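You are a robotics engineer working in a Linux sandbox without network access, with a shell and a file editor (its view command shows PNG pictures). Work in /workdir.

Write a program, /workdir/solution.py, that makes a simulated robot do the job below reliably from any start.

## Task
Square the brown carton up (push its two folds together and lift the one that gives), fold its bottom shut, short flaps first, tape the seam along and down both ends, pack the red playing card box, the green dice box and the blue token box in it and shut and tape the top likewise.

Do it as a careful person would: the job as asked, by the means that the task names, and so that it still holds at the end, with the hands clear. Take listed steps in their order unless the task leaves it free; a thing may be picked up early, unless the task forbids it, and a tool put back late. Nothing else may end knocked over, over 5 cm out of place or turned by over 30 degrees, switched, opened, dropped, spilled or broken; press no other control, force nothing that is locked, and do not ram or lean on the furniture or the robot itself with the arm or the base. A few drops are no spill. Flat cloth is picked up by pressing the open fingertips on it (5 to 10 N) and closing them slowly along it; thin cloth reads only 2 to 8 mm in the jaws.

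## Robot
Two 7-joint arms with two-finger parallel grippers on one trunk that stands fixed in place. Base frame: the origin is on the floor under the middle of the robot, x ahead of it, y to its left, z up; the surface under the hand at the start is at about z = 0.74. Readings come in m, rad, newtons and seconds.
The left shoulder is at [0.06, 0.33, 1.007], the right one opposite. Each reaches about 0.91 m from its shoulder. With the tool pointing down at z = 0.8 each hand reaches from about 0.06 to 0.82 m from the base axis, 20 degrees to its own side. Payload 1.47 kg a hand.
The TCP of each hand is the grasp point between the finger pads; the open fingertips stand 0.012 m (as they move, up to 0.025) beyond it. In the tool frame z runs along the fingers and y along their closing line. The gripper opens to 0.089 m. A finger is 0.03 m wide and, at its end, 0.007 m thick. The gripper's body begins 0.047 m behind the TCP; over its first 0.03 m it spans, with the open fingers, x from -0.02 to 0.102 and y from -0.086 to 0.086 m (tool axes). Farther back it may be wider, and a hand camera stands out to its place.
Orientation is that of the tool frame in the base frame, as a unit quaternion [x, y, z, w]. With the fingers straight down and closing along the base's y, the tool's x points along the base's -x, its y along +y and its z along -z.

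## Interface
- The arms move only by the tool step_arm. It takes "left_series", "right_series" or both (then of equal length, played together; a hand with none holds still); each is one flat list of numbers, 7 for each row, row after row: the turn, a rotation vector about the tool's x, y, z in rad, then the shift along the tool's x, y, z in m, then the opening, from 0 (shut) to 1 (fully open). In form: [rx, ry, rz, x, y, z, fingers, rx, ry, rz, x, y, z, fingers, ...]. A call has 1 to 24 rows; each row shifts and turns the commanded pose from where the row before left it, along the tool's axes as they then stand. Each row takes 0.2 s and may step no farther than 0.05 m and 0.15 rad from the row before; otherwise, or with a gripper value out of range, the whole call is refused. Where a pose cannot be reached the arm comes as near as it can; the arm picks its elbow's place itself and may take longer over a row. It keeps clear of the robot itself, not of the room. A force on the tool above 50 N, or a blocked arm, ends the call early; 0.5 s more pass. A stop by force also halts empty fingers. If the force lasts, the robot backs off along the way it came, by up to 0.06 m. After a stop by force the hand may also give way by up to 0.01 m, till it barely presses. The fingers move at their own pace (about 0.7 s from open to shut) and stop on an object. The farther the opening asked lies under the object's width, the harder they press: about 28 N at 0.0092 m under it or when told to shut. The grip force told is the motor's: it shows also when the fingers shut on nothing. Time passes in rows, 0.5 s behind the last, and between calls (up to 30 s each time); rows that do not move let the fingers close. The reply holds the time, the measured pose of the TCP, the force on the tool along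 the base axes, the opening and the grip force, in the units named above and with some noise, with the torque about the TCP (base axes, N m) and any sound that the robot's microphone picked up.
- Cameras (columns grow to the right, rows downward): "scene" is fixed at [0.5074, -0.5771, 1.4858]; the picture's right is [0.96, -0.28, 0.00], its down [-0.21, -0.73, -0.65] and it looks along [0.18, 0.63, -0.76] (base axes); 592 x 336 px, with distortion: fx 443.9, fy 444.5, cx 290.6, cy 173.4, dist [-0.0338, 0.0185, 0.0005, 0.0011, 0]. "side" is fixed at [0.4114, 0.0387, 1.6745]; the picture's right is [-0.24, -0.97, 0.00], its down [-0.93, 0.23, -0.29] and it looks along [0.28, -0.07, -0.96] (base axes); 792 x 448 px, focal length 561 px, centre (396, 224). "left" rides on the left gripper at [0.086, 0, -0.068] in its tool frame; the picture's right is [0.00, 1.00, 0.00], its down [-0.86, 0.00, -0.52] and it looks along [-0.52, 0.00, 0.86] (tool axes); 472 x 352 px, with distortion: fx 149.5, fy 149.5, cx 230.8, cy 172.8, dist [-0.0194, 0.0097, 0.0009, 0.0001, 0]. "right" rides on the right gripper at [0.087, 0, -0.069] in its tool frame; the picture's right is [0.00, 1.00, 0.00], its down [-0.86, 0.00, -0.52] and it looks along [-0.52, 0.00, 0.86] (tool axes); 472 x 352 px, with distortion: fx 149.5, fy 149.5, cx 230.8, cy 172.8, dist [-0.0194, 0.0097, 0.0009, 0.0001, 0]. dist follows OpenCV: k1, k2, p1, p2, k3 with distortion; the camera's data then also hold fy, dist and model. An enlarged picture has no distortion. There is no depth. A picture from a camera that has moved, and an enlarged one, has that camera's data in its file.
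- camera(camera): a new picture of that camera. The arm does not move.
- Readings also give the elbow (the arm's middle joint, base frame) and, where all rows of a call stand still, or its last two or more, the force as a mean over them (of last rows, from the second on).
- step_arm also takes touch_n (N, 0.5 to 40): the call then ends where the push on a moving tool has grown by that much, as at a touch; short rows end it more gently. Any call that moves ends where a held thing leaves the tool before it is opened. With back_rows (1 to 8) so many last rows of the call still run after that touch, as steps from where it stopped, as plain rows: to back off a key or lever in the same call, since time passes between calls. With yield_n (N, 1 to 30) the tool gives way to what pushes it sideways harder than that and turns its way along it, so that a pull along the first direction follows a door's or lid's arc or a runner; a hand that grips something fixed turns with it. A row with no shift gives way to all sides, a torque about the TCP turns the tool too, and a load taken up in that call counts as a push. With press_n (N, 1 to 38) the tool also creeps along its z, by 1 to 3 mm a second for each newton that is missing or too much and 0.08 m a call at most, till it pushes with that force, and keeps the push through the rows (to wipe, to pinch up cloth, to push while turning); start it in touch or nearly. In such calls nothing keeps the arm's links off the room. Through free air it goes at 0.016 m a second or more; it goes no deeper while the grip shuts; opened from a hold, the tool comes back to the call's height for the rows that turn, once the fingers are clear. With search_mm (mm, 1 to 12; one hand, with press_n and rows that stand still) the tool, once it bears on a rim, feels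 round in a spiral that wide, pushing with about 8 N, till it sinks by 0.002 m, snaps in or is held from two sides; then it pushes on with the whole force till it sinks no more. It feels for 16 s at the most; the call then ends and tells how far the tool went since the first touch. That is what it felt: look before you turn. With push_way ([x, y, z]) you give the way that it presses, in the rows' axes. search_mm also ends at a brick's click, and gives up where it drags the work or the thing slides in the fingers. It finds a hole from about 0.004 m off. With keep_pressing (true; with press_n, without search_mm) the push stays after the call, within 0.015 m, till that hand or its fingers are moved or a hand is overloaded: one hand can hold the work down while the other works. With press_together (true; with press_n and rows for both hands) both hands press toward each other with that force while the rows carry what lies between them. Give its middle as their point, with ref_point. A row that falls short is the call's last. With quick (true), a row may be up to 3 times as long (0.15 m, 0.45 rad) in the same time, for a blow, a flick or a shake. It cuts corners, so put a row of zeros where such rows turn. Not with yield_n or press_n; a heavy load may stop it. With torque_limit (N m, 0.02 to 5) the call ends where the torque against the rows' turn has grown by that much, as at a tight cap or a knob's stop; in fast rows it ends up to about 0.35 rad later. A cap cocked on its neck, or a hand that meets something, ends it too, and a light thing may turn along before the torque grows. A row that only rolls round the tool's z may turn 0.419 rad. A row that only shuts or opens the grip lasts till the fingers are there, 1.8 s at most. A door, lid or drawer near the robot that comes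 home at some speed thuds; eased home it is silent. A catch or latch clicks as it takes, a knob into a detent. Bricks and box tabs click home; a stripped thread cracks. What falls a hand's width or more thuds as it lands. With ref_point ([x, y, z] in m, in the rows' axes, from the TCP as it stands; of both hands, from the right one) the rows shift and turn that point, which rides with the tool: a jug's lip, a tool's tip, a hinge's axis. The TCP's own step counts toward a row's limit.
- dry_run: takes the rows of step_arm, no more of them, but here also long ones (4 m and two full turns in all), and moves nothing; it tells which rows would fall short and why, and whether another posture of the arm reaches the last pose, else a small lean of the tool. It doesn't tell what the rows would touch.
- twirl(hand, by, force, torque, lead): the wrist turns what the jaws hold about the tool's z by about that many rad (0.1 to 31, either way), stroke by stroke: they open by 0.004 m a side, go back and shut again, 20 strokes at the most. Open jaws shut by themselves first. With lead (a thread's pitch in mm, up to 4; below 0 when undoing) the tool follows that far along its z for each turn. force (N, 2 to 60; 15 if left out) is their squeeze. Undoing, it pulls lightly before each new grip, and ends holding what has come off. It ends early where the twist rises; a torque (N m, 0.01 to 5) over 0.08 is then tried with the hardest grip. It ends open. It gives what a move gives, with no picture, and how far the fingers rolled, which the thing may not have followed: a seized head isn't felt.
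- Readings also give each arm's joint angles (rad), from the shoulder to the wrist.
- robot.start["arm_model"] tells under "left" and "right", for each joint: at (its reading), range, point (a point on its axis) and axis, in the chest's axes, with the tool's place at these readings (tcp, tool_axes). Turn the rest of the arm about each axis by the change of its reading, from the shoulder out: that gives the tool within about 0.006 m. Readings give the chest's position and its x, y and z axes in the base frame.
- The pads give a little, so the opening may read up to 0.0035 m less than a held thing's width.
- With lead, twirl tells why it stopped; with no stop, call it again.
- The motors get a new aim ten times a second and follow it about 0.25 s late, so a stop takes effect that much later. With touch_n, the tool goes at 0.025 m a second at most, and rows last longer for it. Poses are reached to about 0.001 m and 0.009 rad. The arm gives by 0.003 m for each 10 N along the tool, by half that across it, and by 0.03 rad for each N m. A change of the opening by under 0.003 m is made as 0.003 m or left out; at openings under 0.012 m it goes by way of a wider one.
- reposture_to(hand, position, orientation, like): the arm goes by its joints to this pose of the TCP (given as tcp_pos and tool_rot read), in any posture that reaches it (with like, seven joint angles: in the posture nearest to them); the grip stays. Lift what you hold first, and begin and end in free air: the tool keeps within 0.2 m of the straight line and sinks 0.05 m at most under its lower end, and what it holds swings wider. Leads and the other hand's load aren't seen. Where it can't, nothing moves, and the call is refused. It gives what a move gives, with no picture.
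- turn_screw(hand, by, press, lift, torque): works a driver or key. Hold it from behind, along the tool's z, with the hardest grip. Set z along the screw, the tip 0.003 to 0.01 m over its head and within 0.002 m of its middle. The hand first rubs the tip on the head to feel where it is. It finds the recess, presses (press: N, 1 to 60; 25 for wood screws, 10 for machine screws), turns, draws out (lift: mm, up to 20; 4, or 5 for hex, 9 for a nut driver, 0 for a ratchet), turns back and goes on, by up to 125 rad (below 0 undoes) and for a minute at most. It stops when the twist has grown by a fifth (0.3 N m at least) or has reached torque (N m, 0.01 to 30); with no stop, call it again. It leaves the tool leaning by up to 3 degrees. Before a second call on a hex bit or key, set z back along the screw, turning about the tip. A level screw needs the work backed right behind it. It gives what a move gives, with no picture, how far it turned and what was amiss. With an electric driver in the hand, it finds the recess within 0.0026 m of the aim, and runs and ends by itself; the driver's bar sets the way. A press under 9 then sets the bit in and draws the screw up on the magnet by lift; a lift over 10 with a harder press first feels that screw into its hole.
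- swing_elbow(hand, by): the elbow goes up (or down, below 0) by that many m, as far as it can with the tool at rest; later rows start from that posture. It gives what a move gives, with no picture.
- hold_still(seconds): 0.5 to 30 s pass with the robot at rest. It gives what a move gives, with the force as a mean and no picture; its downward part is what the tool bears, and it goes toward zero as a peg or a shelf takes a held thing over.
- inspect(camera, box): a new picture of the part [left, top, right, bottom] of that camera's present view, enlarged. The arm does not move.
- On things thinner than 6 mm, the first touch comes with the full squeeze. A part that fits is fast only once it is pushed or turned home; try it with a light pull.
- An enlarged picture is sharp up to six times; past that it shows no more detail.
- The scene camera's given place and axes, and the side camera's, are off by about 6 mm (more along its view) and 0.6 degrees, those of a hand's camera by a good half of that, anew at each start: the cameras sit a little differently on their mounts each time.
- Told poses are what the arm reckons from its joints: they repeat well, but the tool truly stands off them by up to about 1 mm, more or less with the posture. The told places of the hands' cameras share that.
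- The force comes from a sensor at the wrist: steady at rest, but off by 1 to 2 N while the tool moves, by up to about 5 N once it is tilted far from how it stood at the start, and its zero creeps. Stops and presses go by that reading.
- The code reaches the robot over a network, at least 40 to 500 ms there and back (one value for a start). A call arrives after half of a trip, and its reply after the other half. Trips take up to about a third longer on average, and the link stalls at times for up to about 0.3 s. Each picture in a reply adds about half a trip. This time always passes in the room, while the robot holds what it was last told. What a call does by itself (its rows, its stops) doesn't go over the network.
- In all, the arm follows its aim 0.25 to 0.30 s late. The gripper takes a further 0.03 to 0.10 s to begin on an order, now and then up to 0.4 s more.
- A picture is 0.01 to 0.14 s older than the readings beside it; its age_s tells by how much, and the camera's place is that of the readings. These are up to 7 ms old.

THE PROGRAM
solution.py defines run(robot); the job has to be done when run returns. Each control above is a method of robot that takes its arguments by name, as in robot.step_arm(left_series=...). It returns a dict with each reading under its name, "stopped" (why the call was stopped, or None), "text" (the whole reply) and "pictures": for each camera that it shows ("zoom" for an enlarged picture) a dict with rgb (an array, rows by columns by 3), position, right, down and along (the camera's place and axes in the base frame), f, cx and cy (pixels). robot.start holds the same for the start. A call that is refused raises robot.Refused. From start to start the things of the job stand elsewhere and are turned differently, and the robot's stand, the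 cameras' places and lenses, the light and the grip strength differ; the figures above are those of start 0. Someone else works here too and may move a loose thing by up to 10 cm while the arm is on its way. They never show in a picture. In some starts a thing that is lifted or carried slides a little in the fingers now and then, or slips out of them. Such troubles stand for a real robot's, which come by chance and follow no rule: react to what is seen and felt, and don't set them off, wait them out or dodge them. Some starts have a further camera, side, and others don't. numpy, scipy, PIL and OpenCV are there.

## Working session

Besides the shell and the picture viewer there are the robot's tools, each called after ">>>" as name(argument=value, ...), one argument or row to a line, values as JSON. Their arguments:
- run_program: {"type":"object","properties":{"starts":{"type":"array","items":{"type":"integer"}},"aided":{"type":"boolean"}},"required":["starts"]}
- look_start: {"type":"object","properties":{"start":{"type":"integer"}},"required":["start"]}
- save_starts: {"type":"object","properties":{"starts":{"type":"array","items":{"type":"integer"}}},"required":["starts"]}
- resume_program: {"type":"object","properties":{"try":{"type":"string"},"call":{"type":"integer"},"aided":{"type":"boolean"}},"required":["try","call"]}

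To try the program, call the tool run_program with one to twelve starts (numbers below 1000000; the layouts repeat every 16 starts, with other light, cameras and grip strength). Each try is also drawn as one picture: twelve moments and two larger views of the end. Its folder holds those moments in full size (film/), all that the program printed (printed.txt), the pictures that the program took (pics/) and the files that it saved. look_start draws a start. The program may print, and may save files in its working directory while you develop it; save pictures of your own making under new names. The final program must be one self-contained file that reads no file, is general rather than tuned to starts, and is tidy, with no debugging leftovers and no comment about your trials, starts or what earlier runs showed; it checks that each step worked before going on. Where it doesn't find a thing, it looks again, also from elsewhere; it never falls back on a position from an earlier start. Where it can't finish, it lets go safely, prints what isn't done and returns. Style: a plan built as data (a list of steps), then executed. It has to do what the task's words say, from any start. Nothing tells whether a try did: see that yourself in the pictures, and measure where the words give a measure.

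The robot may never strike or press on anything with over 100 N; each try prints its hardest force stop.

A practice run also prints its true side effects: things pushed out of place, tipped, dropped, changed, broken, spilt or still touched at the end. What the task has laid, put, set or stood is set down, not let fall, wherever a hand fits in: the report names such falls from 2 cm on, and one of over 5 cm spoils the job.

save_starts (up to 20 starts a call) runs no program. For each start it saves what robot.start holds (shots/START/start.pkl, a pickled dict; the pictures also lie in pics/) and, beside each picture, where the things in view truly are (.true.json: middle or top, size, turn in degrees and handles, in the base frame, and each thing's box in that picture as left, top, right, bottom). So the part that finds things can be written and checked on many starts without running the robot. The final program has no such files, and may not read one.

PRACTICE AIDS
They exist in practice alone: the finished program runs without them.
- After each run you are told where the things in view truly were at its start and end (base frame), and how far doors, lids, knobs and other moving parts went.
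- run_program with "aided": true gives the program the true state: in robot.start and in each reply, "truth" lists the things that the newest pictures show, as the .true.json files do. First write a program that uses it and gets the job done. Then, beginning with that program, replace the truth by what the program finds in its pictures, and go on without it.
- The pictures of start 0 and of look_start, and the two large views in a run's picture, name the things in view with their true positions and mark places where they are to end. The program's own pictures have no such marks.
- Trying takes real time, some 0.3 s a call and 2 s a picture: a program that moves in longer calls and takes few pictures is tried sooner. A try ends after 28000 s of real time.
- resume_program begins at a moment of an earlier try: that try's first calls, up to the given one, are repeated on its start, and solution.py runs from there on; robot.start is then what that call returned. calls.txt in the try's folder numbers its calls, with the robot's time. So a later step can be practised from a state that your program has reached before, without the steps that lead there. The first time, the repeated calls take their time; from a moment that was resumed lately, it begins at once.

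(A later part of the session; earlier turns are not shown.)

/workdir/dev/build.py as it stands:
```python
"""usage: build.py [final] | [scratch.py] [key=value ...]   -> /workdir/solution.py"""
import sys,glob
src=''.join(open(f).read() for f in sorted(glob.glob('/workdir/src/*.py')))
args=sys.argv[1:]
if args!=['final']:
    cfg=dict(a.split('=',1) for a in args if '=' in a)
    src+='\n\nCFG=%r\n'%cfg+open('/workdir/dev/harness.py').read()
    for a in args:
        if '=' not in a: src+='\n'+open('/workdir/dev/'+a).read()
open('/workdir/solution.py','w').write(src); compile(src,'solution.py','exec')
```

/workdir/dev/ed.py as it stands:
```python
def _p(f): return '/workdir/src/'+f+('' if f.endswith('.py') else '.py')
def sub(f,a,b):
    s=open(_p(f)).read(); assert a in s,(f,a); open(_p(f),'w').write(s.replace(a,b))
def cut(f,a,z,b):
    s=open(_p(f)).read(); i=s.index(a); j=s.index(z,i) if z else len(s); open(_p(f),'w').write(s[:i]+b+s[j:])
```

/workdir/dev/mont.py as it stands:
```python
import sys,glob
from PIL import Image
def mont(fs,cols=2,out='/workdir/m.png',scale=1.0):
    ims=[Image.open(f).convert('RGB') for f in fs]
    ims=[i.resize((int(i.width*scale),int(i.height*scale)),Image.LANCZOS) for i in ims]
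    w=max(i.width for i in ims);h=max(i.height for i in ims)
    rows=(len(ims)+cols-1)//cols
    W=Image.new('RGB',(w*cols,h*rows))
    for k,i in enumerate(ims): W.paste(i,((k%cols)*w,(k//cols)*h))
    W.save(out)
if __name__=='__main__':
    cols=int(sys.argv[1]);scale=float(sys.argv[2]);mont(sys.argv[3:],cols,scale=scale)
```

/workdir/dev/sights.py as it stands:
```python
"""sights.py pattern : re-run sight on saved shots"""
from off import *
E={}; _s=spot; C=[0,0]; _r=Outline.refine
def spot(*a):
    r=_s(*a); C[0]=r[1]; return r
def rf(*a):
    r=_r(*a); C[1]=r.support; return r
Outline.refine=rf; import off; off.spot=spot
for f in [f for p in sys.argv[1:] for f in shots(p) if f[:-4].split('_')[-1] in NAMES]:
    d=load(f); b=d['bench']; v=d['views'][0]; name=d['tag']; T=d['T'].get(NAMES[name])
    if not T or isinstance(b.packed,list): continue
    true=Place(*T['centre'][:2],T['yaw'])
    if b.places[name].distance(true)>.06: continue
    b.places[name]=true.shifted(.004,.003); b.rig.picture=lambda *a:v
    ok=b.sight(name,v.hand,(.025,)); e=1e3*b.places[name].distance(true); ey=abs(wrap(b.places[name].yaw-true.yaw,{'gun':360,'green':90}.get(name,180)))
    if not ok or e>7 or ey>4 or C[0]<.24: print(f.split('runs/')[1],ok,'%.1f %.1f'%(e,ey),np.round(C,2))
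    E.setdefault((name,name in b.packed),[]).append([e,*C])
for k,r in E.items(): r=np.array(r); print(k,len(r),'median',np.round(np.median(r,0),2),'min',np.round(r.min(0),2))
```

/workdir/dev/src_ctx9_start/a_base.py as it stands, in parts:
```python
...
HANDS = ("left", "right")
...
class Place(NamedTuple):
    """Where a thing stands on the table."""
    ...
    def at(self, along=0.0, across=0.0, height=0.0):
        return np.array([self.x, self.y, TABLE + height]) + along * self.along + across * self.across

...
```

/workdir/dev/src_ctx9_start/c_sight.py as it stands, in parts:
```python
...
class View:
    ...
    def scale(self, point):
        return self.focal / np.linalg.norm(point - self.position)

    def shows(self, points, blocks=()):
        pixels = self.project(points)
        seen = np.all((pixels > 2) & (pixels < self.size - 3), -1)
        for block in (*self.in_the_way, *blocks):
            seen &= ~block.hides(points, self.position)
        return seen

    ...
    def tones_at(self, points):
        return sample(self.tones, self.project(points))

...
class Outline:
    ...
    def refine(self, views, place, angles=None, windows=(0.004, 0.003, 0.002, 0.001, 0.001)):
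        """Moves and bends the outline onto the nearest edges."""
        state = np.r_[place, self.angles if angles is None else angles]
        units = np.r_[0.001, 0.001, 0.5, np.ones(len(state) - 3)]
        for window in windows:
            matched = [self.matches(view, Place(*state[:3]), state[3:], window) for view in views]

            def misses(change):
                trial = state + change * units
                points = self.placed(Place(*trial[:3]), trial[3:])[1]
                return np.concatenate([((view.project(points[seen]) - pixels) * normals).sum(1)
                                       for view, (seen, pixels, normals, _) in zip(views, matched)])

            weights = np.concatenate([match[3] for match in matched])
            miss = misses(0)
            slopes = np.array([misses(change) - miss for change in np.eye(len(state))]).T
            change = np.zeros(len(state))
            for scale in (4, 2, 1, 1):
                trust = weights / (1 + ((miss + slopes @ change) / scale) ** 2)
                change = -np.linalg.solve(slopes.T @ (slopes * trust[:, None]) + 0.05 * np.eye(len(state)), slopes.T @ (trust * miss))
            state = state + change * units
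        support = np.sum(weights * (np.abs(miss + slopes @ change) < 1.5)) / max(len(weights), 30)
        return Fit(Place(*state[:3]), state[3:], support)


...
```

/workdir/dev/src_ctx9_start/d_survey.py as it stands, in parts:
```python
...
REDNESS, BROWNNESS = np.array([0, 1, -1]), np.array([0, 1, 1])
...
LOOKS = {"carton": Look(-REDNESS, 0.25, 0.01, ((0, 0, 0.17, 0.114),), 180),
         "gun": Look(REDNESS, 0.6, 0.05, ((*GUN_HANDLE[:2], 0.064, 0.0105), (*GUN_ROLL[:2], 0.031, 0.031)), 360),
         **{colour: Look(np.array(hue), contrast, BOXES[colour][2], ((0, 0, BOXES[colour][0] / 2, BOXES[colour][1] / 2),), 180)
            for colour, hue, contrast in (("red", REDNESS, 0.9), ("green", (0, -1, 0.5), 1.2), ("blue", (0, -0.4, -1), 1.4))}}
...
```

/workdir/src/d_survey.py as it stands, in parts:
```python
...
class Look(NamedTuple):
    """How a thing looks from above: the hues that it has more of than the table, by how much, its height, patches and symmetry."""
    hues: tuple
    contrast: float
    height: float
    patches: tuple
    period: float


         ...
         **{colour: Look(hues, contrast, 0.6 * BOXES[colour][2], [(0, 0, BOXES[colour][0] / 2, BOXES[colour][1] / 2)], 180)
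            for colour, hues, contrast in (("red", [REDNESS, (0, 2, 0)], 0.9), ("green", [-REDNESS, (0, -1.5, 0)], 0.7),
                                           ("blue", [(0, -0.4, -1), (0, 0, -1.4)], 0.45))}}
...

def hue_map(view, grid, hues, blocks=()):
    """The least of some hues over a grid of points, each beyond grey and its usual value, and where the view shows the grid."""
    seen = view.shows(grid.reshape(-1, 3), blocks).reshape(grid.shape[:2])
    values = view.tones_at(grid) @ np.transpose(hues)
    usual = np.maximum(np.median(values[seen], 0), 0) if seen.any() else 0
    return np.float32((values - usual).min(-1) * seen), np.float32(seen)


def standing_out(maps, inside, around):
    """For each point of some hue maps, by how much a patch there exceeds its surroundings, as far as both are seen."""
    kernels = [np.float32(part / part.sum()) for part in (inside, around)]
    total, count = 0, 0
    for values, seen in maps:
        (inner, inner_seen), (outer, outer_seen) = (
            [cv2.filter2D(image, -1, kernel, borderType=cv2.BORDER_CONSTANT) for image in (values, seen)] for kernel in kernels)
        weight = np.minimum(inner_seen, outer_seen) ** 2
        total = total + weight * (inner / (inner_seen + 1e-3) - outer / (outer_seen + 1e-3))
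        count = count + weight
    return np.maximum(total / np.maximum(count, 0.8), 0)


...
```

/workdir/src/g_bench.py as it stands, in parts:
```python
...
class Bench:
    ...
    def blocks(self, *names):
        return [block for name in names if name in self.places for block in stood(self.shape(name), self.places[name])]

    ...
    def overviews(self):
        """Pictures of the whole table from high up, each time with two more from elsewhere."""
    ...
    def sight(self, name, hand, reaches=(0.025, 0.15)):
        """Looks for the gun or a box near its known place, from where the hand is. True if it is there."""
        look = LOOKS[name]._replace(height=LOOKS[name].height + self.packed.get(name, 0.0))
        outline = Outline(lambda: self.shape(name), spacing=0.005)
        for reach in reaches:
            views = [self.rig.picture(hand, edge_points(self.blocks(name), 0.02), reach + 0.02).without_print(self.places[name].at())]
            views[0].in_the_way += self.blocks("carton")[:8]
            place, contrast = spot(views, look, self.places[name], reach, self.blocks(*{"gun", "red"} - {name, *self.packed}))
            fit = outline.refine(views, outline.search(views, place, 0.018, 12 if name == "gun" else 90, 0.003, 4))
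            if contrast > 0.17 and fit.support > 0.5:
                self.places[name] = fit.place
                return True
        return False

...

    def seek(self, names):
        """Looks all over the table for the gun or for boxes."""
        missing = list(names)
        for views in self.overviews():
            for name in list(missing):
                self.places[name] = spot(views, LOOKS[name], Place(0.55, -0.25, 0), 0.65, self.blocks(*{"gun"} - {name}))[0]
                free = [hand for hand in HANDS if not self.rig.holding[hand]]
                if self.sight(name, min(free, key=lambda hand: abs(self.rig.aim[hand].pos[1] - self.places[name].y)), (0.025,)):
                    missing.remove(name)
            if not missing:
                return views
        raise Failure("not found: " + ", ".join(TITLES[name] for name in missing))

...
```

View /workdir/m.png

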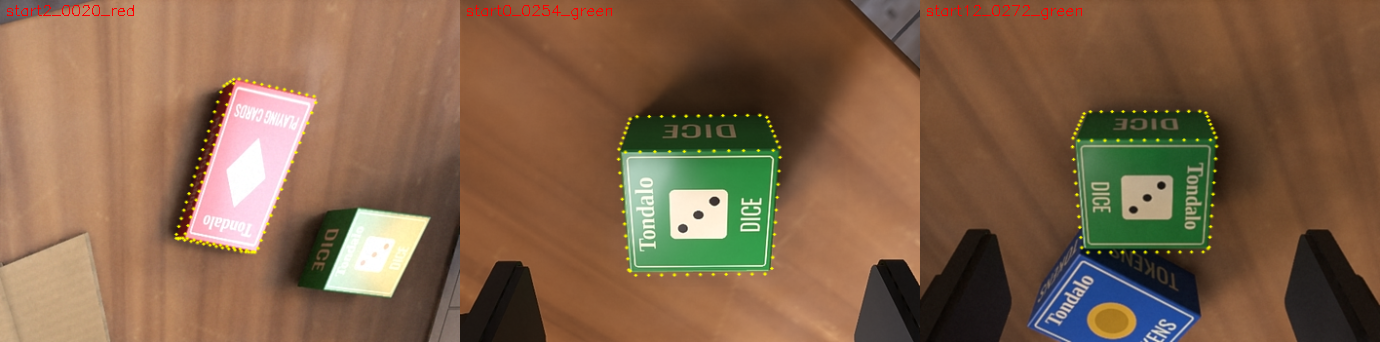

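```bash
cd /workdir/dev; python - <<'E'
from ed import *
cut('d_survey','def hue_map','def standing_out','''def hue_map(view, grid, hues, blocks=()):
    """The least of some hues over a grid of points, and where the view shows the grid, away from some blocks."""
    seen = view.shows(grid, [block._replace(half=np.add(block.half, 0.012)) for block in blocks])
    tones = view.tones_at(grid)
    cast = np.median(tones[seen] @ REDNESS) if seen.any() else 0  # neither wood nor grey has a redness of its own
    return np.float32(((tones - cast * REDNESS / 2) @ np.transpose(hues)).min(-1) * seen), np.float32(seen)


''')
sub('d_survey','the hues that it has more of than the table, by how much, its height, patches and symmetry','the hues that it has, how much of them at least, its height, its patches and its symmetry')
sub('d_survey','("red", [REDNESS, (0, 2, 0)], 0.9)','("red", [REDNESS, (0, 2, 0)], 0.65)')
sub('d_survey','(0, -1.5, 0)], 0.7)','(0, -1.5, 0)], 0.55)')
sub('c_sight','''        support = np.sum(weights * (np.abs(miss + slopes @ change) < 1.5)) / max(len(weights), 30)
''','''        close = np.abs(miss + slopes @ change) < max(1.5, 0.001 * views[0].scale(place.at()))
        support = np.sum(weights * close) / max(len(weights), 30)
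''')
cut('g_bench','''            for name in list(missing):
                self.places[name] = spot''','''            if not missing:''','''            missing = [name for name in missing if not self.pick_out(name, views)]
''')
sub('g_bench','''        missing = list(names)
''','''        missing = names
''')
sub('g_bench','''    def seek(self, names):''','''    def pick_out(self, name, views):
        """Takes a closer look at the two likeliest places of a thing in some overviews. True if it is at one of them."""
        free, ruled_out = [hand for hand in HANDS if not self.rig.holding[hand]], self.blocks(*{"gun"} - {name})
        for _ in range(2):
            place = self.places[name] = spot(views, LOOKS[name], Place(0.55, -0.25, 0), 0.65, ruled_out)[0]
            ruled_out += self.blocks(name)
            if self.sight(name, min(free, key=lambda hand: abs(self.rig.aim[hand].pos[1] - place.y)), (0.025,)):
                return True
        return False

    def seek(self, names):''')
E
(timeout 570 python seeks.py gun,red > /tmp/new.txt ) & timeout 570 python sights.py '055*/shot_*' '053*/shot_*'| tail -12; wait; cat /tmp/new.txt; cat ../src/l_pack.py
```

```text
('gun', False) 44 median [1.43 0.72 0.96] min [0.36 0.31 0.79]
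('green', False) 19 median [1.18 0.71 0.91] min [0.42 0.41 0.73]
('blue', False) 18 median [1.37 0.77 0.94] min [0.22 0.47 0.77]
('red', False) 22 median [1.62 0.82 0.95] min [0.49 0.37 0.73]
('red', True) 6 median [1.46 0.85 0.98] min [0.23 0.82 0.93]
('green', True) 5 median [0.88 0.66 0.97] min [0.33 0.64 0.9 ]
('blue', True) 5 median [3.99 0.62 0.82] min [1.06 0.58 0.77]
040_start9   gu 0.65/0.17   6  re 0.61/0.19   3  ca 0.35 0 -3
051_start0   gu 0.73/0.19   9  re 0.53/0.16   8  ca 0.36 5 5
051_start12  gu 0.60/0.20   7  re 0.67/0.16   3  ca 0.36 2 3
051_start13  gu 0.66/0.19   9  re 0.64/0.22   2  ca 0.30 1 1
051_start7   gu 0.68/0.19   1  re 0.65/0.16   4  ca 0.33 4 4
053_start15  gu 0.51/0.22   2  re 0.44/0.14   4  ca 0.30 5 5
053_start2   gu 0.67/0.22  14  re 0.32/0.21  10  ca 0.36 6 1
055_start25  gu 0.61/0.22   9  re 0.62/0.17   4  ca 0.37 5 -3
055_start8   gu 0.58/0.12   8  re 0.47/0.13   2  ca 0.32 2 1


# ---------------------------------------------------------------------------- steps: packing

# Across and height of each box in the carton. They are stacked in the middle, so that the short flaps can dip past them.
SEATS = {"red": (0.0, BOARD), "green": (-0.038, BOARD + 0.02), "blue": (0.03, BOARD + 0.02)}
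SQUEEZE = 0.0025


def seat(carton, colour, grasp):
    return carton.shifted(0, SEATS[colour][0], grasp.turn_inside - grasp.turn)


def choose_grasp(bench, colour):
    """The grasp that leaves the most room and reach on the table and in the carton, after its cost."""
    place, size = bench.places[colour], BOXES[colour]
    around, inside = bench.others(colour), bench.blocks("carton")[:8] + bench.blocks(*bench.packed)
    best = (np.inf, None)
    for tilt, offset, turn in itertools.product(sorted(range(-30, 31, 5), key=abs), np.linspace(-1, 1, 7) * (size[1] / 2 - 0.016), (0, 180)):
        grasp = Grasp("left", 0, tilt, offset, turn)
        packing = grasp.pose(colour, seat(bench.carton, colour, grasp), SEATS[colour][1], 0.005)
        room = min(hand_room(packing.moved(lift * Z), inside) for lift in (0, 0.02, 0.04))
        there = lacking(room, 0.008, 0.002) + (tilt / 25) ** 2 + (offset / 0.02) ** 2
        for hand, way in itertools.product(HANDS, range(0, 360, 90 if size[1] < 0.06 else 180)):
            arm, grasp = bench.rig.arms[hand], Grasp(hand, way, tilt, offset, turn)
            picking = grasp.pose(colour, place, 0, 0.01)
            poses = (picking, picking.moved(0.08 * Z), packing.moved(0.19 * Z))
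            cost = (there + 2 * (hand == "right") + lacking([FULL_STRETCH - arm.stretch(pose) for pose in poses], 0.01, 0.004)
                    + lacking([145 - abs(arm.twist(pose) + 12) for pose in poses], 0, 6))
            if cost < best[0]:
                best = min(best, (cost + lacking(hand_room(picking, around), 0.006, 0.001), grasp))
    return best


def look_at_box(bench, colour):
    """Brings the nearer hand above a box and measures its place. Returns that hand."""
    rig, place = bench.rig, bench.places[colour]
    hand = "left" if place.y > bench.carton.y - 0.1 else "right"
    step_aside(bench, hand)
    ahead = unit((place.at() - rig.arms[hand].shoulder) * (1, 1, 0))
    rig.approach(**{hand: [rig.arms[hand].within_reach(Pose(place.at(height=0.25) - 0.06 * ahead, leaning(-ahead, 12, ahead), 1.0))]})
    if not bench.sight(colour, hand):
        bench.seek([colour])
        raise Failure(f"the {TITLES[colour]} is not where it was")
    return hand


def step_aside(bench, working):
    """Lifts both hands over the flaps and takes the idle one out of the way."""
    rig, idle = bench.rig, HANDS[working == "left"]
    rig.rise(0.24)
    rig.approach(**{idle: [Pose(np.array([0.45, -0.48 * SIDE[idle] - 0.12, TABLE + 0.33]), tool_axes(-Z, -SIDE[idle] * Y), 1.0)]})


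def slide_box(bench, colour, hand, reserved=()):
    """Slides a box under a fingertip to a free place within easy reach."""
    rig, arm, start = bench.rig, bench.rig.arms[hand], bench.places[colour]
    around = bench.others(colour)

    def cost(place):
        way = np.linspace(start.at(height=0.01), place.at(height=0.01), 6)
        return (lacking(clearance(way[2:], around), 0.055, 0.01) + lacking(clearance(way[-1], [*around, *reserved]), 0.08, 0.012)
                + lacking(0.64, np.linalg.norm((place.at() - arm.shoulder)[:2]), 0.01) + overhang(bench, [place.at()], 0.06)
                + ((place.distance(start) - 0.04) / 0.08) ** 2)

    goal = cheapest(cost, start, 0.18, 0)

    def finger(place, gap):
        return {hand: fingering(arm, place.at(height=BOXES[colour][2]), gap)}

    rig.approach(**{hand: [arm.within_reach(finger(start, 0.2)[hand]), finger(start, 0)[hand], finger(goal, 0)[hand]]})
    rig.move(rest=2, **{hand: [finger(start, gap)[hand] for gap in (0.05, 0.008)]})
    rig.tare(hand)
    gap, = rig.bear(partial(finger, start), -0.002, 4, -0.008)
    rig.move(step=0.01, **{hand: [finger(goal, gap)[hand], finger(goal, 0.02)[hand]]})
    bench.places[colour] = goal


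def clear_work_place(bench):
    """Slides aside any box that lies where the carton is to stand."""
    reserved = stood(WORK_ROOM, work_place(bench, box_cost=6))
    for colour in BOXES:
        if clearance(edge_points(bench.blocks(colour)), reserved) < 0:
            slide_box(bench, colour, look_at_box(bench, colour), reserved)
            look_at_box(bench, colour)


def pick_up(bench, colour):
    rig = bench.rig
    for _ in range(3):
        looking = look_at_box(bench, colour)
        cost, grasp = choose_grasp(bench, colour)
        if cost < 12 + 6 * bench.attempt:
            break
        slide_box(bench, colour, looking)
    else:
        raise Failure(f"the {TITLES[colour]} cannot be grasped")
    bench.grasp, hand, place = grasp, grasp.hand, bench.places[colour]
    step_aside(bench, hand)
    above = rig.arms[hand].within_reach(grasp.pose(colour, place, 0.21, 0.015))
    over = grasp.pose(colour, seat(bench.carton, colour, grasp), 0.2)
    rig.approach(**{hand: [above, grasp.pose(colour, place), above, *rig.arms[hand].way_round(above, over)]})
    rig.move(**{hand: grasp.pose(colour, place, 0.06, 0.015)})
    rig.settle(hand)
    bench.confirm(colour, [hand])
    if rig.move(step=0.01, touch=6, **{hand: grasp.pose(colour, place, 0, 0.01)}):
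        raise Failure(f"the hand meets something at the {TITLES[colour]}")
    rig.seize(hand, colour, grasp.pose(colour, place, 0, -SQUEEZE).grip)
    rig.shift(hand, 0.06 * Z, step=0.008)
    rig.move(**{hand: above.opened(rig.aim[hand].grip)})


def pack(bench, colour):
    rig = bench.rig
    if colour not in rig.holding.values():
        pick_up(bench, colour)
    grasp, hand, floor = bench.grasp, bench.grasp.hand, SEATS[colour][1]
    over = grasp.pose(colour, seat(bench.carton, colour, grasp), 0.2, -SQUEEZE)
    rig.approach(**{hand: [rig.arms[hand].within_reach(over), over.moved(-0.18 * Z)]})
    if not bench.sight_carton([hand]) and not bench.sight_carton():
        raise Failure("the carton is not under the hand")
    held, goal = bench.in_hand(hand, grasp.pose(colour, Place(0, 0, 0))), seat(bench.carton, colour, grasp)
    seated = carrying(held, goal.at(height=floor), goal.axes)
    rig.move(step=0.025, **{hand: [seated.moved((height - floor) * Z) for height in (0.175, 0.105)]})
    rig.lower(hand, seated, over.grip + 0.17)
    rig.shift(hand, 0.06 * Z, step=0.015)
    rig.rise(0.22, [hand])
    before, bench.places[colour], bench.packed[colour] = bench.places[colour], goal, floor
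    if not bench.sight(colour, hand, (0.015, 0.04)):
        bench.view_carton()
        if not any(bench.sight(colour, hand, (0.04,)) for hand in HANDS):
            bench.places[colour] = before
            del bench.packed[colour]
            raise Failure(f"the {TITLES[colour]} is not to be seen in the carton")


def return_box(bench, colour):
    rig, grasp = bench.rig, bench.grasp
    laid = grasp.pose(colour, bench.places[colour], 0, -SQUEEZE)
    rig.approach(**{grasp.hand: [rig.arms[grasp.hand].lifted(laid, 0.24), laid]})
    rig.move(**{grasp.hand: laid.moved(0.045 * Z)})
    rig.lower(grasp.hand, laid, laid.grip + 0.25)
    rig.rise(0.24, [grasp.hand])
```

```bash
cd /workdir/dev; python - <<'E'
from ed import *
sub('g_bench','if contrast > 0.17 and fit.support > 0.5:','if contrast > 0.2 and fit.support > 0.55:')
sub('g_bench','''        for _ in range(2):
            place = self.places[name] = spot''','''        known = dict(self.places)
        for _ in range(2):
            place = self.places[name] = spot''')
sub('g_bench','''place.y)), (0.025,)):
                return True
        return False''','''place.y)), (0.025,)):
                return True
        self.places = known
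        return False''')
E
python build.py tries=4; timeout 500 python fake.py 3 stop=6 | tail -5; rm -rf ../runs/0[0-3]*/pics ../runs/04*/pics; df -h /workdir | tail -1
```

```text
L3 [  0.46  -0.28 -84.  ] t71 rep 0 
/dev/vda        252G  2.7G   79G   4% /
```

>>> run_program(
  starts=[1,3,4,5],
  aided=true,
)

```text
start 1: the program ran to its end; ended at 707 s after 388 calls; force stops 0; side effects: none; picture: runs/056_start1/film.png
truly, at the start (base frame, m): brown carton middle [0.522, -0.137, 0.742], turned -77.0 degrees; red playing card box middle [0.492, 0.044, 0.75], turned 119.0 degrees; brown carton inside top [0.483, -0.146, 0.813], turned -77.0 degrees; green dice box middle [0.603, 0.045, 0.758], turned -63.0 degrees; blue token box middle [0.717, 0.154, 0.756], turned -128.0 degrees; brown carton back wall middle [0.553, -0.273, 0.751], turned to 178.0 degrees (shut 90.0, open 0.0); brown carton right wall middle [0.56, -0.303, 0.744], turned to 2.0 degrees (shut 90.0, open 0.0); brown carton back top flap middle [0.633, -0.255, 0.751], turned to 0.0 degrees (shut 90.0, open 0.0); brown carton right top flap middle [0.636, -0.285, 0.744], turned to -0.0 degrees (shut 90.0, open 0.0); brown carton back bottom flap middle [0.474, -0.291, 0.751], turned to 0.0 degrees (shut 90.0, open 0.0); brown carton right bottom flap middle [0.485, -0.32, 0.744], turned to -0.0 degrees (shut 90.0, open 0.0); red tape gun middle [0.602, -0.492, 0.769], turned 10.0 degrees; brown carton front top flap middle [0.601, -0.118, 0.742], turned to 0.0 degrees (shut 90.0, open 0.0); brown carton front bottom flap middle [0.442, -0.155, 0.742], turned to 0.0 degrees (shut 90.0, open 0.0); brown carton left wall middle [0.515, -0.107, 0.748], turned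 to 2.0 degrees (shut 90.0, open 0.0); brown carton left top flap middle [0.59, -0.09, 0.748], turned to 0.0 degrees (shut 90.0, open 0.0)
truly, at the end (base frame, m): brown carton middle [0.524, -0.184, 0.787], turned -71.0 degrees; red playing card box middle [0.455, -0.207, 0.754], turned -71.0 degrees; brown carton inside top [0.456, -0.207, 0.748], turned -71.0 degrees; green dice box middle [0.422, -0.218, 0.782], turned 109.0 degrees; blue token box middle [0.486, -0.196, 0.779], turned -71.0 degrees; brown carton right top flap middle [0.478, -0.269, 0.829], turned to 90.1 degrees (shut 90.0, open 0.0); brown carton left top flap middle [0.434, -0.144, 0.829], turned to 90.1 degrees (shut 90.0, open 0.0); brown carton front top flap middle [0.491, -0.195, 0.833], turned to 90.3 degrees (shut 90.0, open 0.0); brown carton back top flap middle [0.422, -0.218, 0.833], turned to 90.3 degrees (shut 90.0, open 0.0); brown carton right wall middle [0.489, -0.303, 0.787], turned to 90.4 degrees (shut 90.0, open 0.0); brown carton left wall middle [0.423, -0.11, 0.787], turned to 90.4 degrees (shut 90.0, open 0.0); brown carton back wall middle [0.388, -0.229, 0.787], turned to 89.6 degrees (shut 90.0, open 0.0); brown carton left bottom flap middle [0.434, -0.144, 0.745], turned to 89.7 degrees (shut 90.0, open 0.0); red tape gun middle [0.603, -0.491, 0.769], turned 10.0 degrees; brown carton front bottom flap middle [0.491, -0.195, 0.742], turned to 90.0 degrees (shut 90.0, open 0.0); brown carton back bottom flap middle [0.422, -0.218, 0.742], turned to 90.0 degrees (shut 90.0, open 0.0)
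truly, parts that move: brown carton back wall turns from 90 (shut) to 0 (open) degrees: 178 at the start, 45 to 178 on the way, 89.6 at the end; brown carton right wall turns from 90 (shut) to 0 (open) degrees: 2 at the start, 2 to 135 on the way, 90.4 at the end; brown carton back top flap turns from 90 (shut) to 0 (open) degrees: 0 at the start, -101.1 to 90.4 on the way, 90.3 at the end; brown carton right top flap turns from 90 (shut) to 0 (open) degrees: -0 at the start, -0 to 163.5 on the way, 90.1 at the end; brown carton back bottom flap turns from 90 (shut) to 0 (open) degrees: 0 at the start, 0 to 90.3 on the way, 90 at the end; brown carton right bottom flap turns from 90 (shut) to 0 (open) degrees: -0 at the start, -0 to 164.2 on the way, 89.7 at the end; brown carton front top flap turns from 90 (shut) to 0 (open) degrees: 0 at the start, -103.5 to 90.4 on the way, 90.3 at the end; brown carton front bottom flap turns from 90 (shut) to 0 (open) degrees: 0 at the start, 0 to 90.4 on the way, 90 at the end
0@0 1@14 2@22 3@22 4@35 5@58 6@77 7@89 8@100 9@112 10@158 11@169 12@174 13@194 14@213 15@224 16@246 17@268 18@289 19@301 20@313 21@324 22@371 23@382 24@387 25@388 t 707 real 1621

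start 3: the program ran to its end; ended at 810 s after 398 calls; force stops 0; side effects: none; picture: runs/056_start3/film.png
truly, at the start (base frame, m): brown carton middle [0.447, -0.315, 0.742], turned -99.0 degrees; red playing card box middle [0.49, -0.076, 0.75], turned -160.0 degrees; brown carton inside top [0.408, -0.308, 0.813], turned -99.0 degrees; green dice box middle [0.712, -0.181, 0.758], turned 62.0 degrees; blue token box middle [0.642, -0.091, 0.756], turned -127.0 degrees; brown carton back wall middle [0.424, -0.453, 0.751], turned to 178.0 degrees (shut 90.0, open 0.0); brown carton back bottom flap middle [0.344, -0.439, 0.751], turned to 0.0 degrees (shut 90.0, open 0.0); brown carton back top flap middle [0.505, -0.466, 0.751], turned to 0.0 degrees (shut 90.0, open 0.0); red tape gun middle [0.505, -0.681, 0.769], turned -8.0 degrees; brown carton front bottom flap middle [0.367, -0.301, 0.742], turned to 0.0 degrees (shut 90.0, open 0.0); brown carton front top flap middle [0.528, -0.328, 0.742], turned to 0.0 degrees (shut 90.0, open 0.0); brown carton left wall middle [0.452, -0.285, 0.748], turned to 2.0 degrees (shut 90.0, open 0.0); brown carton left bottom flap middle [0.376, -0.272, 0.748], turned to 0.0 degrees (shut 90.0, open 0.0); brown carton left top flap middle [0.529, -0.297, 0.748], turned to 0.0 degrees (shut 90.0, open 0.0); valve spool middle [0.307, -0.804, 0.764], turned -104.0 degrees; white washer middle [0.387, -0.824, 0.758], turned 76.0 degrees
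truly, at the end (base frame, m): brown carton middle [0.535, -0.266, 0.787], turned -78.0 degrees; red playing card box middle [0.464, -0.279, 0.753], turned 102.0 degrees; brown carton inside top [0.465, -0.281, 0.748], turned -78.0 degrees; green dice box middle [0.429, -0.287, 0.781], turned -78.0 degrees; blue token box middle [0.494, -0.273, 0.779], turned 102.0 degrees; brown carton right top flap middle [0.479, -0.345, 0.829], turned to 90.0 degrees (shut 90.0, open 0.0); brown carton left top flap middle [0.45, -0.216, 0.829], turned to 90.1 degrees (shut 90.0, open 0.0); brown carton front top flap middle [0.5, -0.274, 0.833], turned to 90.3 degrees (shut 90.0, open 0.0); brown carton back top flap middle [0.429, -0.287, 0.833], turned to 90.3 degrees (shut 90.0, open 0.0); brown carton right wall middle [0.486, -0.38, 0.787], turned to 90.9 degrees (shut 90.0, open 0.0); brown carton left wall middle [0.443, -0.181, 0.787], turned to 90.9 degrees (shut 90.0, open 0.0); brown carton back wall middle [0.394, -0.294, 0.787], turned to 89.1 degrees (shut 90.0, open 0.0); brown carton left bottom flap middle [0.45, -0.216, 0.745], turned to 89.7 degrees (shut 90.0, open 0.0); brown carton front bottom flap middle [0.5, -0.274, 0.742], turned to 90.0 degrees (shut 90.0, open 0.0); brown carton back bottom flap middle [0.429, -0.287, 0.742], turned to 90.0 degrees (shut 90.0, open 0.0); red tape gun middle [0.504, -0.679, 0.769], turned -8.0 degrees
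truly, parts that move: brown carton back wall turns from 90 (shut) to 0 (open) degrees: 178 at the start, 45 to 178 on the way, 89.1 at the end; brown carton back bottom flap turns from 90 (shut) to 0 (open) degrees: 0 at the start, 0 to 90.3 on the way, 90 at the end; brown carton back top flap turns from 90 (shut) to 0 (open) degrees: 0 at the start, -100.2 to 90.4 on the way, 90.3 at the end; brown carton front bottom flap turns from 90 (shut) to 0 (open) degrees: 0 at the start, 0 to 90.4 on the way, 90 at the end; brown carton front top flap turns from 90 (shut) to 0 (open) degrees: 0 at the start, -103.1 to 90.4 on the way, 90.3 at the end; brown carton left wall turns from 90 (shut) to 0 (open) degrees: 2 at the start, 2 to 135 on the way, 90.9 at the end; brown carton left bottom flap turns from 90 (shut) to 0 (open) degrees: 0 at the start, 0 to 164.2 on the way, 89.7 at the end; brown carton left top flap turns from 90 (shut) to 0 (open) degrees: 0 at the start, 0 to 167.8 on the way, 90.1 at the end
0@0 1@14 2@22 3@22 4@35 5@57 6@75 7@87 8@98 9@110 10@162 11@175 12@180 13@198 14@219 15@230 16@252 17@274 18@296 19@308 20@320 21@332 22@381 23@392 24@397 25@398 t 810 real 1819

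start 4: the program ran to its end; ended at 240 s after 115 calls; force stops 1, the hardest at 50 N; side effects: none; picture: runs/056_start4/film.png
truly, at the start (base frame, m): brown carton middle [0.502, -0.102, 0.742], turned -89.0 degrees; red playing card box middle [0.506, 0.102, 0.75], turned -150.0 degrees; brown carton inside top [0.462, -0.102, 0.813], turned -89.0 degrees; green dice box middle [0.649, 0.081, 0.758], turned -76.0 degrees; blue token box middle [0.764, 0.019, 0.756], turned -145.0 degrees; brown carton back bottom flap middle [0.422, -0.243, 0.751], turned to 0.0 degrees (shut 90.0, open 0.0); brown carton back wall middle [0.503, -0.242, 0.751], turned to 178.0 degrees (shut 90.0, open 0.0); brown carton right bottom flap middle [0.426, -0.273, 0.744], turned to -0.0 degrees (shut 90.0, open 0.0); brown carton right wall middle [0.504, -0.272, 0.744], turned to 2.0 degrees (shut 90.0, open 0.0); brown carton front bottom flap middle [0.42, -0.103, 0.742], turned to 0.0 degrees (shut 90.0, open 0.0); brown carton back top flap middle [0.585, -0.241, 0.751], turned to 0.0 degrees (shut 90.0, open 0.0); brown carton left bottom flap middle [0.424, -0.073, 0.748], turned to 0.0 degrees (shut 90.0, open 0.0); brown carton left wall middle [0.501, -0.072, 0.748], turned to 2.0 degrees (shut 90.0, open 0.0); brown carton front top flap middle [0.583, -0.101, 0.742], turned to 0.0 degrees (shut 90.0, open 0.0); brown carton left top flap middle [0.579, -0.071, 0.748], turned to 0.0 degrees (shut 90.0, open 0.0); red tape gun middle [0.535, -0.432, 0.769], turned 11.0 degrees
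truly, at the end (base frame, m): brown carton middle [0.485, -0.062, 0.742], turned -90.0 degrees; red playing card box middle [0.506, 0.102, 0.75], turned -150.0 degrees; brown carton inside top [0.446, -0.062, 0.813], turned -90.0 degrees; green dice box middle [0.649, 0.081, 0.758], turned -76.0 degrees; blue token box middle [0.764, 0.019, 0.756], turned -145.0 degrees; brown carton back top flap middle [0.567, -0.083, 0.884], turned to 0.0 degrees (shut 90.0, open 0.0); brown carton back wall middle [0.485, -0.083, 0.884], turned to 98.8 degrees (shut 90.0, open 0.0); brown carton back bottom flap middle [0.404, -0.083, 0.884], turned to 0.0 degrees (shut 90.0, open 0.0); brown carton left top flap middle [0.563, 0.029, 0.813], turned to 0.0 degrees (shut 90.0, open 0.0); brown carton right top flap middle [0.563, -0.174, 0.812], turned to 0.0 degrees (shut 90.0, open 0.0); brown carton left wall middle [0.485, 0.029, 0.813], turned to 81.2 degrees (shut 90.0, open 0.0); brown carton right wall middle [0.486, -0.174, 0.813], turned to 81.2 degrees (shut 90.0, open 0.0); brown carton left bottom flap middle [0.408, 0.029, 0.813], turned to 0.0 degrees (shut 90.0, open 0.0); brown carton right bottom flap middle [0.408, -0.175, 0.812], turned to 0.0 degrees (shut 90.0, open 0.0); brown carton front top flap middle [0.567, -0.062, 0.742], turned to 0.0 degrees (shut 90.0, open 0.0); brown carton front bottom flap middle [0.404, -0.062, 0.742], turned to 0.0 degrees (shut 90.0, open 0.0)
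truly, parts that move: brown carton back bottom flap turns from 90 (shut) to 0 (open) degrees: 0 at the start, 0 to 0 on the way, 0 at the end; brown carton back wall turns from 90 (shut) to 0 (open) degrees: 178 at the start, 45.2 to 178 on the way, 98.8 at the end; brown carton right bottom flap turns from 90 (shut) to 0 (open) degrees: -0 at the start, -0 to -0 on the way, 0 at the end; brown carton right wall turns from 90 (shut) to 0 (open) degrees: 2 at the start, 2 to 134.8 on the way, 81.2 at the end; brown carton front bottom flap turns from 90 (shut) to 0 (open) degrees: 0 at the start, 0 to 0 on the way, 0 at the end; brown carton back top flap turns from 90 (shut) to 0 (open) degrees: 0 at the start, 0 to 0 on the way, 0 at the end; brown carton left bottom flap turns from 90 (shut) to 0 (open) degrees: 0 at the start, 0 to 0 on the way, 0 at the end; brown carton left wall turns from 90 (shut) to 0 (open) degrees: 2 at the start, 2 to 134.8 on the way, 81.2 at the end
square the carton: the arm was stopped: stopped in row 11 (right hand): the force on the tool passed its limit at 50 N (the readings are from after the stop); the commanded pose is now the measured one
square the carton: the carton is not where it was
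square the carton: the carton is not where it was
square the carton: the carton is not where it was
GAVE UP 4 square the carton
0@0 1@14 2@22 3@22 4@35 t 240 real 531

start 5: the program ran to its end; ended at 831 s after 399 calls; force stops 0; side effects: none; picture: runs/056_start5/film.png
truly, at the start (base frame, m): red playing card box middle [0.519, -0.109, 0.75], turned -139.0 degrees; brown carton inside top [0.5, -0.324, 0.813], turned -139.0 degrees; green dice box middle [0.617, -0.168, 0.758], turned 142.0 degrees; blue token box middle [0.71, -0.186, 0.756], turned 94.0 degrees; brown carton back bottom flap middle [0.367, -0.385, 0.751], turned to 0.0 degrees (shut 90.0, open 0.0); brown carton right bottom flap middle [0.347, -0.408, 0.744], turned to -0.0 degrees (shut 90.0, open 0.0); brown carton back wall middle [0.421, -0.446, 0.751], turned to 178.0 degrees (shut 90.0, open 0.0); brown carton right wall middle [0.398, -0.466, 0.744], turned to 2.0 degrees (shut 90.0, open 0.0); brown carton right top flap middle [0.449, -0.524, 0.744], turned to -0.0 degrees (shut 90.0, open 0.0); brown carton back top flap middle [0.474, -0.508, 0.751], turned to 0.0 degrees (shut 90.0, open 0.0); brown carton front bottom flap middle [0.473, -0.293, 0.742], turned to 0.0 degrees (shut 90.0, open 0.0); brown carton left bottom flap middle [0.498, -0.276, 0.748], turned to 0.0 degrees (shut 90.0, open 0.0); brown carton left wall middle [0.549, -0.335, 0.748], turned to 2.0 degrees (shut 90.0, open 0.0); brown carton front top flap middle [0.58, -0.416, 0.742], turned to 0.0 degrees (shut 90.0, open 0.0); red tape gun middle [0.488, -0.652, 0.769], turned 1.0 degrees; brown carton left top flap middle [0.6, -0.393, 0.748], turned to 0.0 degrees (shut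 90.0, open 0.0)
truly, at the end (base frame, m): brown carton middle [0.541, -0.307, 0.787], turned -81.0 degrees; red playing card box middle [0.471, -0.315, 0.753], turned 99.0 degrees; brown carton inside top [0.47, -0.318, 0.748], turned -81.0 degrees; green dice box middle [0.434, -0.322, 0.781], turned 99.0 degrees; blue token box middle [0.5, -0.312, 0.779], turned 99.0 degrees; brown carton right top flap middle [0.481, -0.381, 0.829], turned to 90.0 degrees (shut 90.0, open 0.0); brown carton left top flap middle [0.458, -0.251, 0.829], turned to 90.0 degrees (shut 90.0, open 0.0); brown carton front top flap middle [0.506, -0.312, 0.833], turned to 90.3 degrees (shut 90.0, open 0.0); brown carton back top flap middle [0.434, -0.32, 0.833], turned to 90.3 degrees (shut 90.0, open 0.0); brown carton right wall middle [0.485, -0.417, 0.787], turned to 91.3 degrees (shut 90.0, open 0.0); brown carton left wall middle [0.454, -0.215, 0.787], turned to 91.3 degrees (shut 90.0, open 0.0); brown carton back wall middle [0.398, -0.326, 0.787], turned to 88.7 degrees (shut 90.0, open 0.0); brown carton right bottom flap middle [0.481, -0.381, 0.745], turned to 89.7 degrees (shut 90.0, open 0.0); brown carton left bottom flap middle [0.458, -0.251, 0.745], turned to 89.7 degrees (shut 90.0, open 0.0); red tape gun middle [0.486, -0.653, 0.769], turned 2.0 degrees; brown carton front bottom flap middle [0.506, -0.312, 0.742], turned to 90.0 degrees (shut 90.0, open 0.0)
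truly, parts that move: brown carton back bottom flap turns from 90 (shut) to 0 (open) degrees: 0 at the start, 0 to 90.3 on the way, 90 at the end; brown carton right bottom flap turns from 90 (shut) to 0 (open) degrees: -0 at the start, -0 to 165.1 on the way, 89.7 at the end; brown carton back wall turns from 90 (shut) to 0 (open) degrees: 178 at the start, 45 to 178 on the way, 88.7 at the end; brown carton right wall turns from 90 (shut) to 0 (open) degrees: 2 at the start, 2 to 135 on the way, 91.3 at the end; brown carton right top flap turns from 90 (shut) to 0 (open) degrees: -0 at the start, -0 to 164.6 on the way, 90 at the end; brown carton back top flap turns from 90 (shut) to 0 (open) degrees: 0 at the start, -98.5 to 90.4 on the way, 90.3 at the end; brown carton front bottom flap turns from 90 (shut) to 0 (open) degrees: 0 at the start, 0 to 90.4 on the way, 90 at the end; brown carton left bottom flap turns from 90 (shut) to 0 (open) degrees: 0 at the start, 0 to 164.2 on the way, 89.7 at the end
0@0 1@15 2@23 3@23 4@37 5@59 6@78 7@90 8@101 9@113 10@167 11@178 12@183 13@201 14@222 15@233 16@255 17@276 18@297 19@309 20@321 21@333 22@382 23@393 24@398 25@399 t 831 real 1861
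```

```bash
cd /workdir; python dev/brief.py 056 | cut -c1-200 | grep -v "fit 0.[34]"; awk '$1>=35 && $1<=80' runs/056_start4/log.txt | cut -c1-210 | grep -v stand_by
```

```text
056_start1 F>26: {4: 31}
  17@289 sight blue True -11.2 -3.3 0.6
056_start3 F>26: {4: 32}
  17@296 sight blue True -9.9 -1.8 -0.1
056_start4 F>26: {4: 32}
  4@51 stopped in row 11 (right hand): the force on the tool passed its limit at 50 N (the readings are from after the stop); the commanded pose is now the m
  4@51 Failure('the arm was stopped: stopped in row 11 (right hand): the force on the tool passed its limit at 50 N (the readings are from after the stop); t
  4@69 fit 0.50 {} 247.9 -79.1 37.8
  4@69 Failure('the carton is not where it was') confirm:1243<square:1403
  4@76 fit 0.52 {0: 2} 179.4 -48.4 3.7
056_start5 F>26: {4: 32}
  17@297 sight blue True -8.3 -1.8 -0.4
  21@337 held gun |  1.8 -0.1 -2.3 |  0.  -0.5  0.5 |  2.6  0.4 -3.2
  21@343 stopped in row 11 (left hand): the held thing left the tool; the commanded pose is now the measured one
35 FIT lying n2 at [  0.486  -0.172 -89.76 ] sup 0.84 {} ERR -0.5 -0.5 -0.1 z -67.3 | walls 2 flaps [0, 0, 0, 0] 0.3s
35 ===== 4 square the carton
36 t70 square>approach L F[ 0.  -0.5 -0.2] w0.0/22 e1.9 sw-3 q[0.2 0.9 2.1] R F[ 0.   0.  -0.3] w0.0/22 e1.2 sw1 q[0.1 0.9 1.3] 
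38 FIT lying n2 at [  0.486  -0.171 -89.615] sup 0.77 {} ERR -0.4 -0.3 0.1 z -67.3 | walls 2 flaps [0, 0, 0, 0] 0.3s
39 t75 square L F[0.  0.5 2.7] w0.0/23 e0.7 sw-6 q[0.3 0.6 1.9] R F[-0.2 -0.2 -0.2] w0.0/22 e0.3 sw-11 q[0.6 0.6 1. ] 
40 t78 square>break_folds>bear L F[-1.7  7.7  2.6] w0.0/22 e5.4 sw-6 q[0.3 0.6 2. ] R F[ 0.  -6.8  0. ] w0.0/22 e3.8 sw-10 q[0.6 0.6 1. ] 
41 t80 square>break_folds>bear L F[-2.7 12.4  4.2] w0.0/22 e8.7 sw-6 q[0.3 0.6 2. ] R F[ -0.2 -11.6   0.1] w0.0/22 e7.3 sw-9 q[0.5 0.6 1.1] 
42 t81 square>break_folds>bear L F[-4.  20.9  7.6] w0.0/22 e13.8 sw-6 q[0.3 0.6 2. ] R F[  0.1 -17.8   0.9] w0.0/22 e11.5 sw-9 q[0.5 0.6 1.1] 
43 t83 square>break_folds>bear L F[-6.1 27.2 10.6] w0.0/22 e18.2 sw-7 q[0.3 0.6 2. ] R F[ -0.4 -25.1   2.1] w0.0/22 e16.3 sw-9 q[0.5 0.6 1.1] 
44 t85 square>break_folds>bear L F[-5.9 28.4 11.2] w0.0/22 e19.6 sw-7 q[0.3 0.6 2. ] R F[  0.3 -27.8   2.7] w0.0/22 e18.3 sw-9 q[0.5 0.6 1.1] 
45 t86 square>break_folds>bear L F[-5.6 29.9 11.2] w0.0/22 e20.5 sw-7 q[0.3 0.6 2. ] R F[ -0.3 -29.7   2.7] w0.0/22 e19.0 sw-9 q[0.5 0.6 1.1] 
46 t89 square>break_folds L F[1.  5.1 1.7] w0.0/22 e3.9 sw-6 q[0.3 0.6 2. ] R F[-0.8 -7.6  1.8] w0.0/22 e4.5 sw-4 q[0.3 0.7 1.3] 
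47 t95 square L F[-0.2  2.8 -1.4] w0.0/22 e2.6 sw2 q[0.9 0.4 1.4] R F[-0.3 -1.   6.9] w0.0/22 e4.8 sw1 q[-0.   0.9  1.8] 
48 t96 square L F[ 0.   2.8 -1.4] w0.0/22 e2.3 sw3 q[0.9 0.4 1.3] R F[-0.3 -0.9  6.5] w0.0/22 e4.4 sw1 q[-0.   0.9  1.8] 
49 t97 square R F[-1.5 -0.7  8.8] w0.0/22 e6.2 sw1 q[-0.   0.9  1.8] 
50 t101 square L F[-0.1 -0.9 -2.9] w0.0/22 e1.7 sw1 q[0.6 1.  1.4] 
51 t104 square R F[0.  1.  1.6] w0.0/22 e14.3 sw-4 q[0.1 0.8 2. ] TEXT stopped in row 11 (right hand): the force on the tool passed its limit at 50 N (the readings are from after the stop); the commanded pose i
51 TROUBLE Failure('the arm was stopped: stopped in row 11 (right hand): the force on the tool passed its limit at 50 N (the readings are from after the stop); the commanded pose is now the measured one') play:
52 t105 let_go>let_go>back_off L F[-0.1 -0.8 -2.8] w0.0/23 e0.8 sw1 q[0.6 1.  1.4] R F[-0.2  0.   0.6] w0.0/22 e0.8 sw-4 q[0.1 0.8 2. ] 
53 t109 let_go>let_go>back_off L F[-0.1 -0.7 -3. ] w0.0/23 e0.3 sw1 q[0.5 1.3 1.6] R F[0.  0.5 0.1] w0.0/23 e0.4 sw0 q[-0.   1.4  2. ] 
56 FIT lying n2 at [  0.493  -0.213 -92.469] sup 0.30 {0: 20} ERR 7.5 -140.4 -2.6 z -0.7 | walls 81 flaps [0, 0, 0, 0] 3.9s
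58 FIT lying n2 at [  0.423  -0.205 -91.102] sup 0.35 {0: 20} ERR -62.4 -132.8 -1.2 z -0.7 | walls 81 flaps [0, 0, 0, 0] 5.0s
62 FIT lying n2 at [  0.491  -0.184 -91.423] sup 0.37 {0: 39} ERR 5.2 -111.4 -1.5 z -0.7 | walls 81 flaps [0, 0, 0, 0] 3.9s
64 FIT lying n2 at [  0.651  -0.173 -88.993] sup 0.45 {0: 110} ERR 165.2 -100.7 0.9 z -0.7 | walls 81 flaps [0, 0, 0, 0] 7.5s
65 t145 square>approach L F[-0.5 -0.9 -2.9] w0.0/22 e0.8 sw3 q[0.5 0.9 1.8] R F[ 0.1  0.4 -0.1] w0.0/20 e2.1 sw-21 q[0.3 1.5 1.4] 
67 FIT lying n2 at [  0.643  -0.165 -77.074] sup 0.36 {} ERR 157.2 -92.0 12.8 z -0.7 | walls 81 flaps [None, 0, 0, 0] 0.4s
69 FIT lying n2 at [  0.733  -0.152 -52.12 ] sup 0.50 {} ERR 247.9 -79.1 37.8 z -0.7 | walls 81 flaps [None, 0, 0, 0] 1.3s
69 TROUBLE Failure('the carton is not where it was') confirm:1243<square:1403
70 t150 let_go>let_go>back_off L F[ 0.  -0.8 -2.9] w0.0/22 e0.7 sw3 q[0.5 0.9 1.8] R F[ 0.   0.3 -0.1] w0.0/20 e0.4 sw-22 q[0.3 1.5 1.4] 
71 t153 let_go>let_go>back_off L F[-0.3 -0.7 -3. ] w0.0/23 e0.9 sw2 q[0.4 1.3 2. ] R F[-0.2 -0.1 -0.6] w0.0/20 e1.1 sw-23 q[0.3 1.6 1.4] 
74 FIT lying n2 at [  0.739  -0.188 -55.917] sup 0.44 {0: 74} ERR 254.0 -115.4 33.9 z -0.6 | walls 81 flaps [None, None, 0, 0] 4.5s
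76 FIT lying n2 at [  0.665  -0.121 -86.166] sup 0.52 {0: 2} ERR 179.4 -48.4 3.7 z -0.6 | walls 81 flaps [None, None, 0, 0] 5.3s
77 t171 square>make_room>view_carton L F[ 0.  -0.9 -3.1] w88.9/0 e0.7 sw3 q[0.2 1.  0.9] R F[-0.1 -0.4  0. ] w88.9/0 e0.8 sw-20 q[0.6 1.3 1.2] 
79 FIT lying n2 at [  0.664  -0.122 -86.311] sup 0.40 {} ERR 178.9 -49.0 3.5 z -0.6 | walls 81 flaps [None, None, 0, 0] 0.4s
```

```bash
cd /workdir; ls runs/056_start4/film; python dev/mont.py 2 0.8 runs/056_start4/film/0[4-7]*; for r in runs/05[2-6]*; do grep -A4 "square L F" $r/log.txt 2>/dev/null | grep "square R F" | sed -n 2p | cut -c1-60 | sed "s|^|$r |"; done
```

```text
00_0s.png
01_17s.png
02_31s.png
03_51s.png
04_70s.png
05_89s.png
06_101s.png
07_126s.png
08_153s.png
09_180s.png
10_203s.png
11_240s.png
runs/052_start0 49 t89 square R F[-0.7 -4.7 16.1] w0.0/22 e10.3 sw-2 q[0.  0
runs/052_start13 73 t122 square R F[-3.2 -9.2 24. ] w0.0/14 e12.1 sw-15 q[0.3
runs/052_start7 72 t134 square R F[-3.3 -7.5 21.5] w0.0/22 e11.4 sw2 q[-0.1 
runs/053_start0 53 t99 square R F[-1.6 -6.3 17.8] w0.0/22 e11.1 sw-2 q[0.  0
runs/053_start12 51 t91 square R F[-1.2 -4.8 18.3] w0.0/22 e11.4 sw-13 q[0.3 
runs/053_start15 70 t129 square R F[-2.2 -3.4 15.6] w0.0/22 e10.7 sw-18 q[0.4
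runs/053_start2 52 t86 square R F[-2.6 -6.3 19.3] w0.0/22 e11.7 sw3 q[-0.1  
runs/055_start15 70 t123 square R F[-3.1 -3.6 14.3] w0.0/22 e10.8 sw-18 q[0.4
runs/055_start2 56 t93 square R F[-1.4 -4.6 18.9] w0.0/22 e11.6 sw3 q[-0.1  
runs/055_start25 51 t90 square R F[-0.7 -4.6 15.1] w0.0/15 e10.0 sw-0 q[0.  0
runs/055_start8 57 t122 square R F[-2.8 -7.2 20.5] w0.0/22 e11.5 sw-2 q[0.1 
runs/056_start1 52 t88 square R F[-3.7 -8.2 25.3] w0.0/22 e12.3 sw-12 q[0.3 
runs/056_start3 51 t95 square R F[-3.1 -7.  20.8] w0.0/23 e11.8 sw2 q[-0.   
runs/056_start4 51 t104 square R F[0.  1.  1.6] w0.0/22 e14.3 sw-4 q[0.1 0.8
runs/056_start5 53 t106 square R F[-2.4 -8.5 21.9] w0.0/22 e12.4 sw-4 q[0.1 
```

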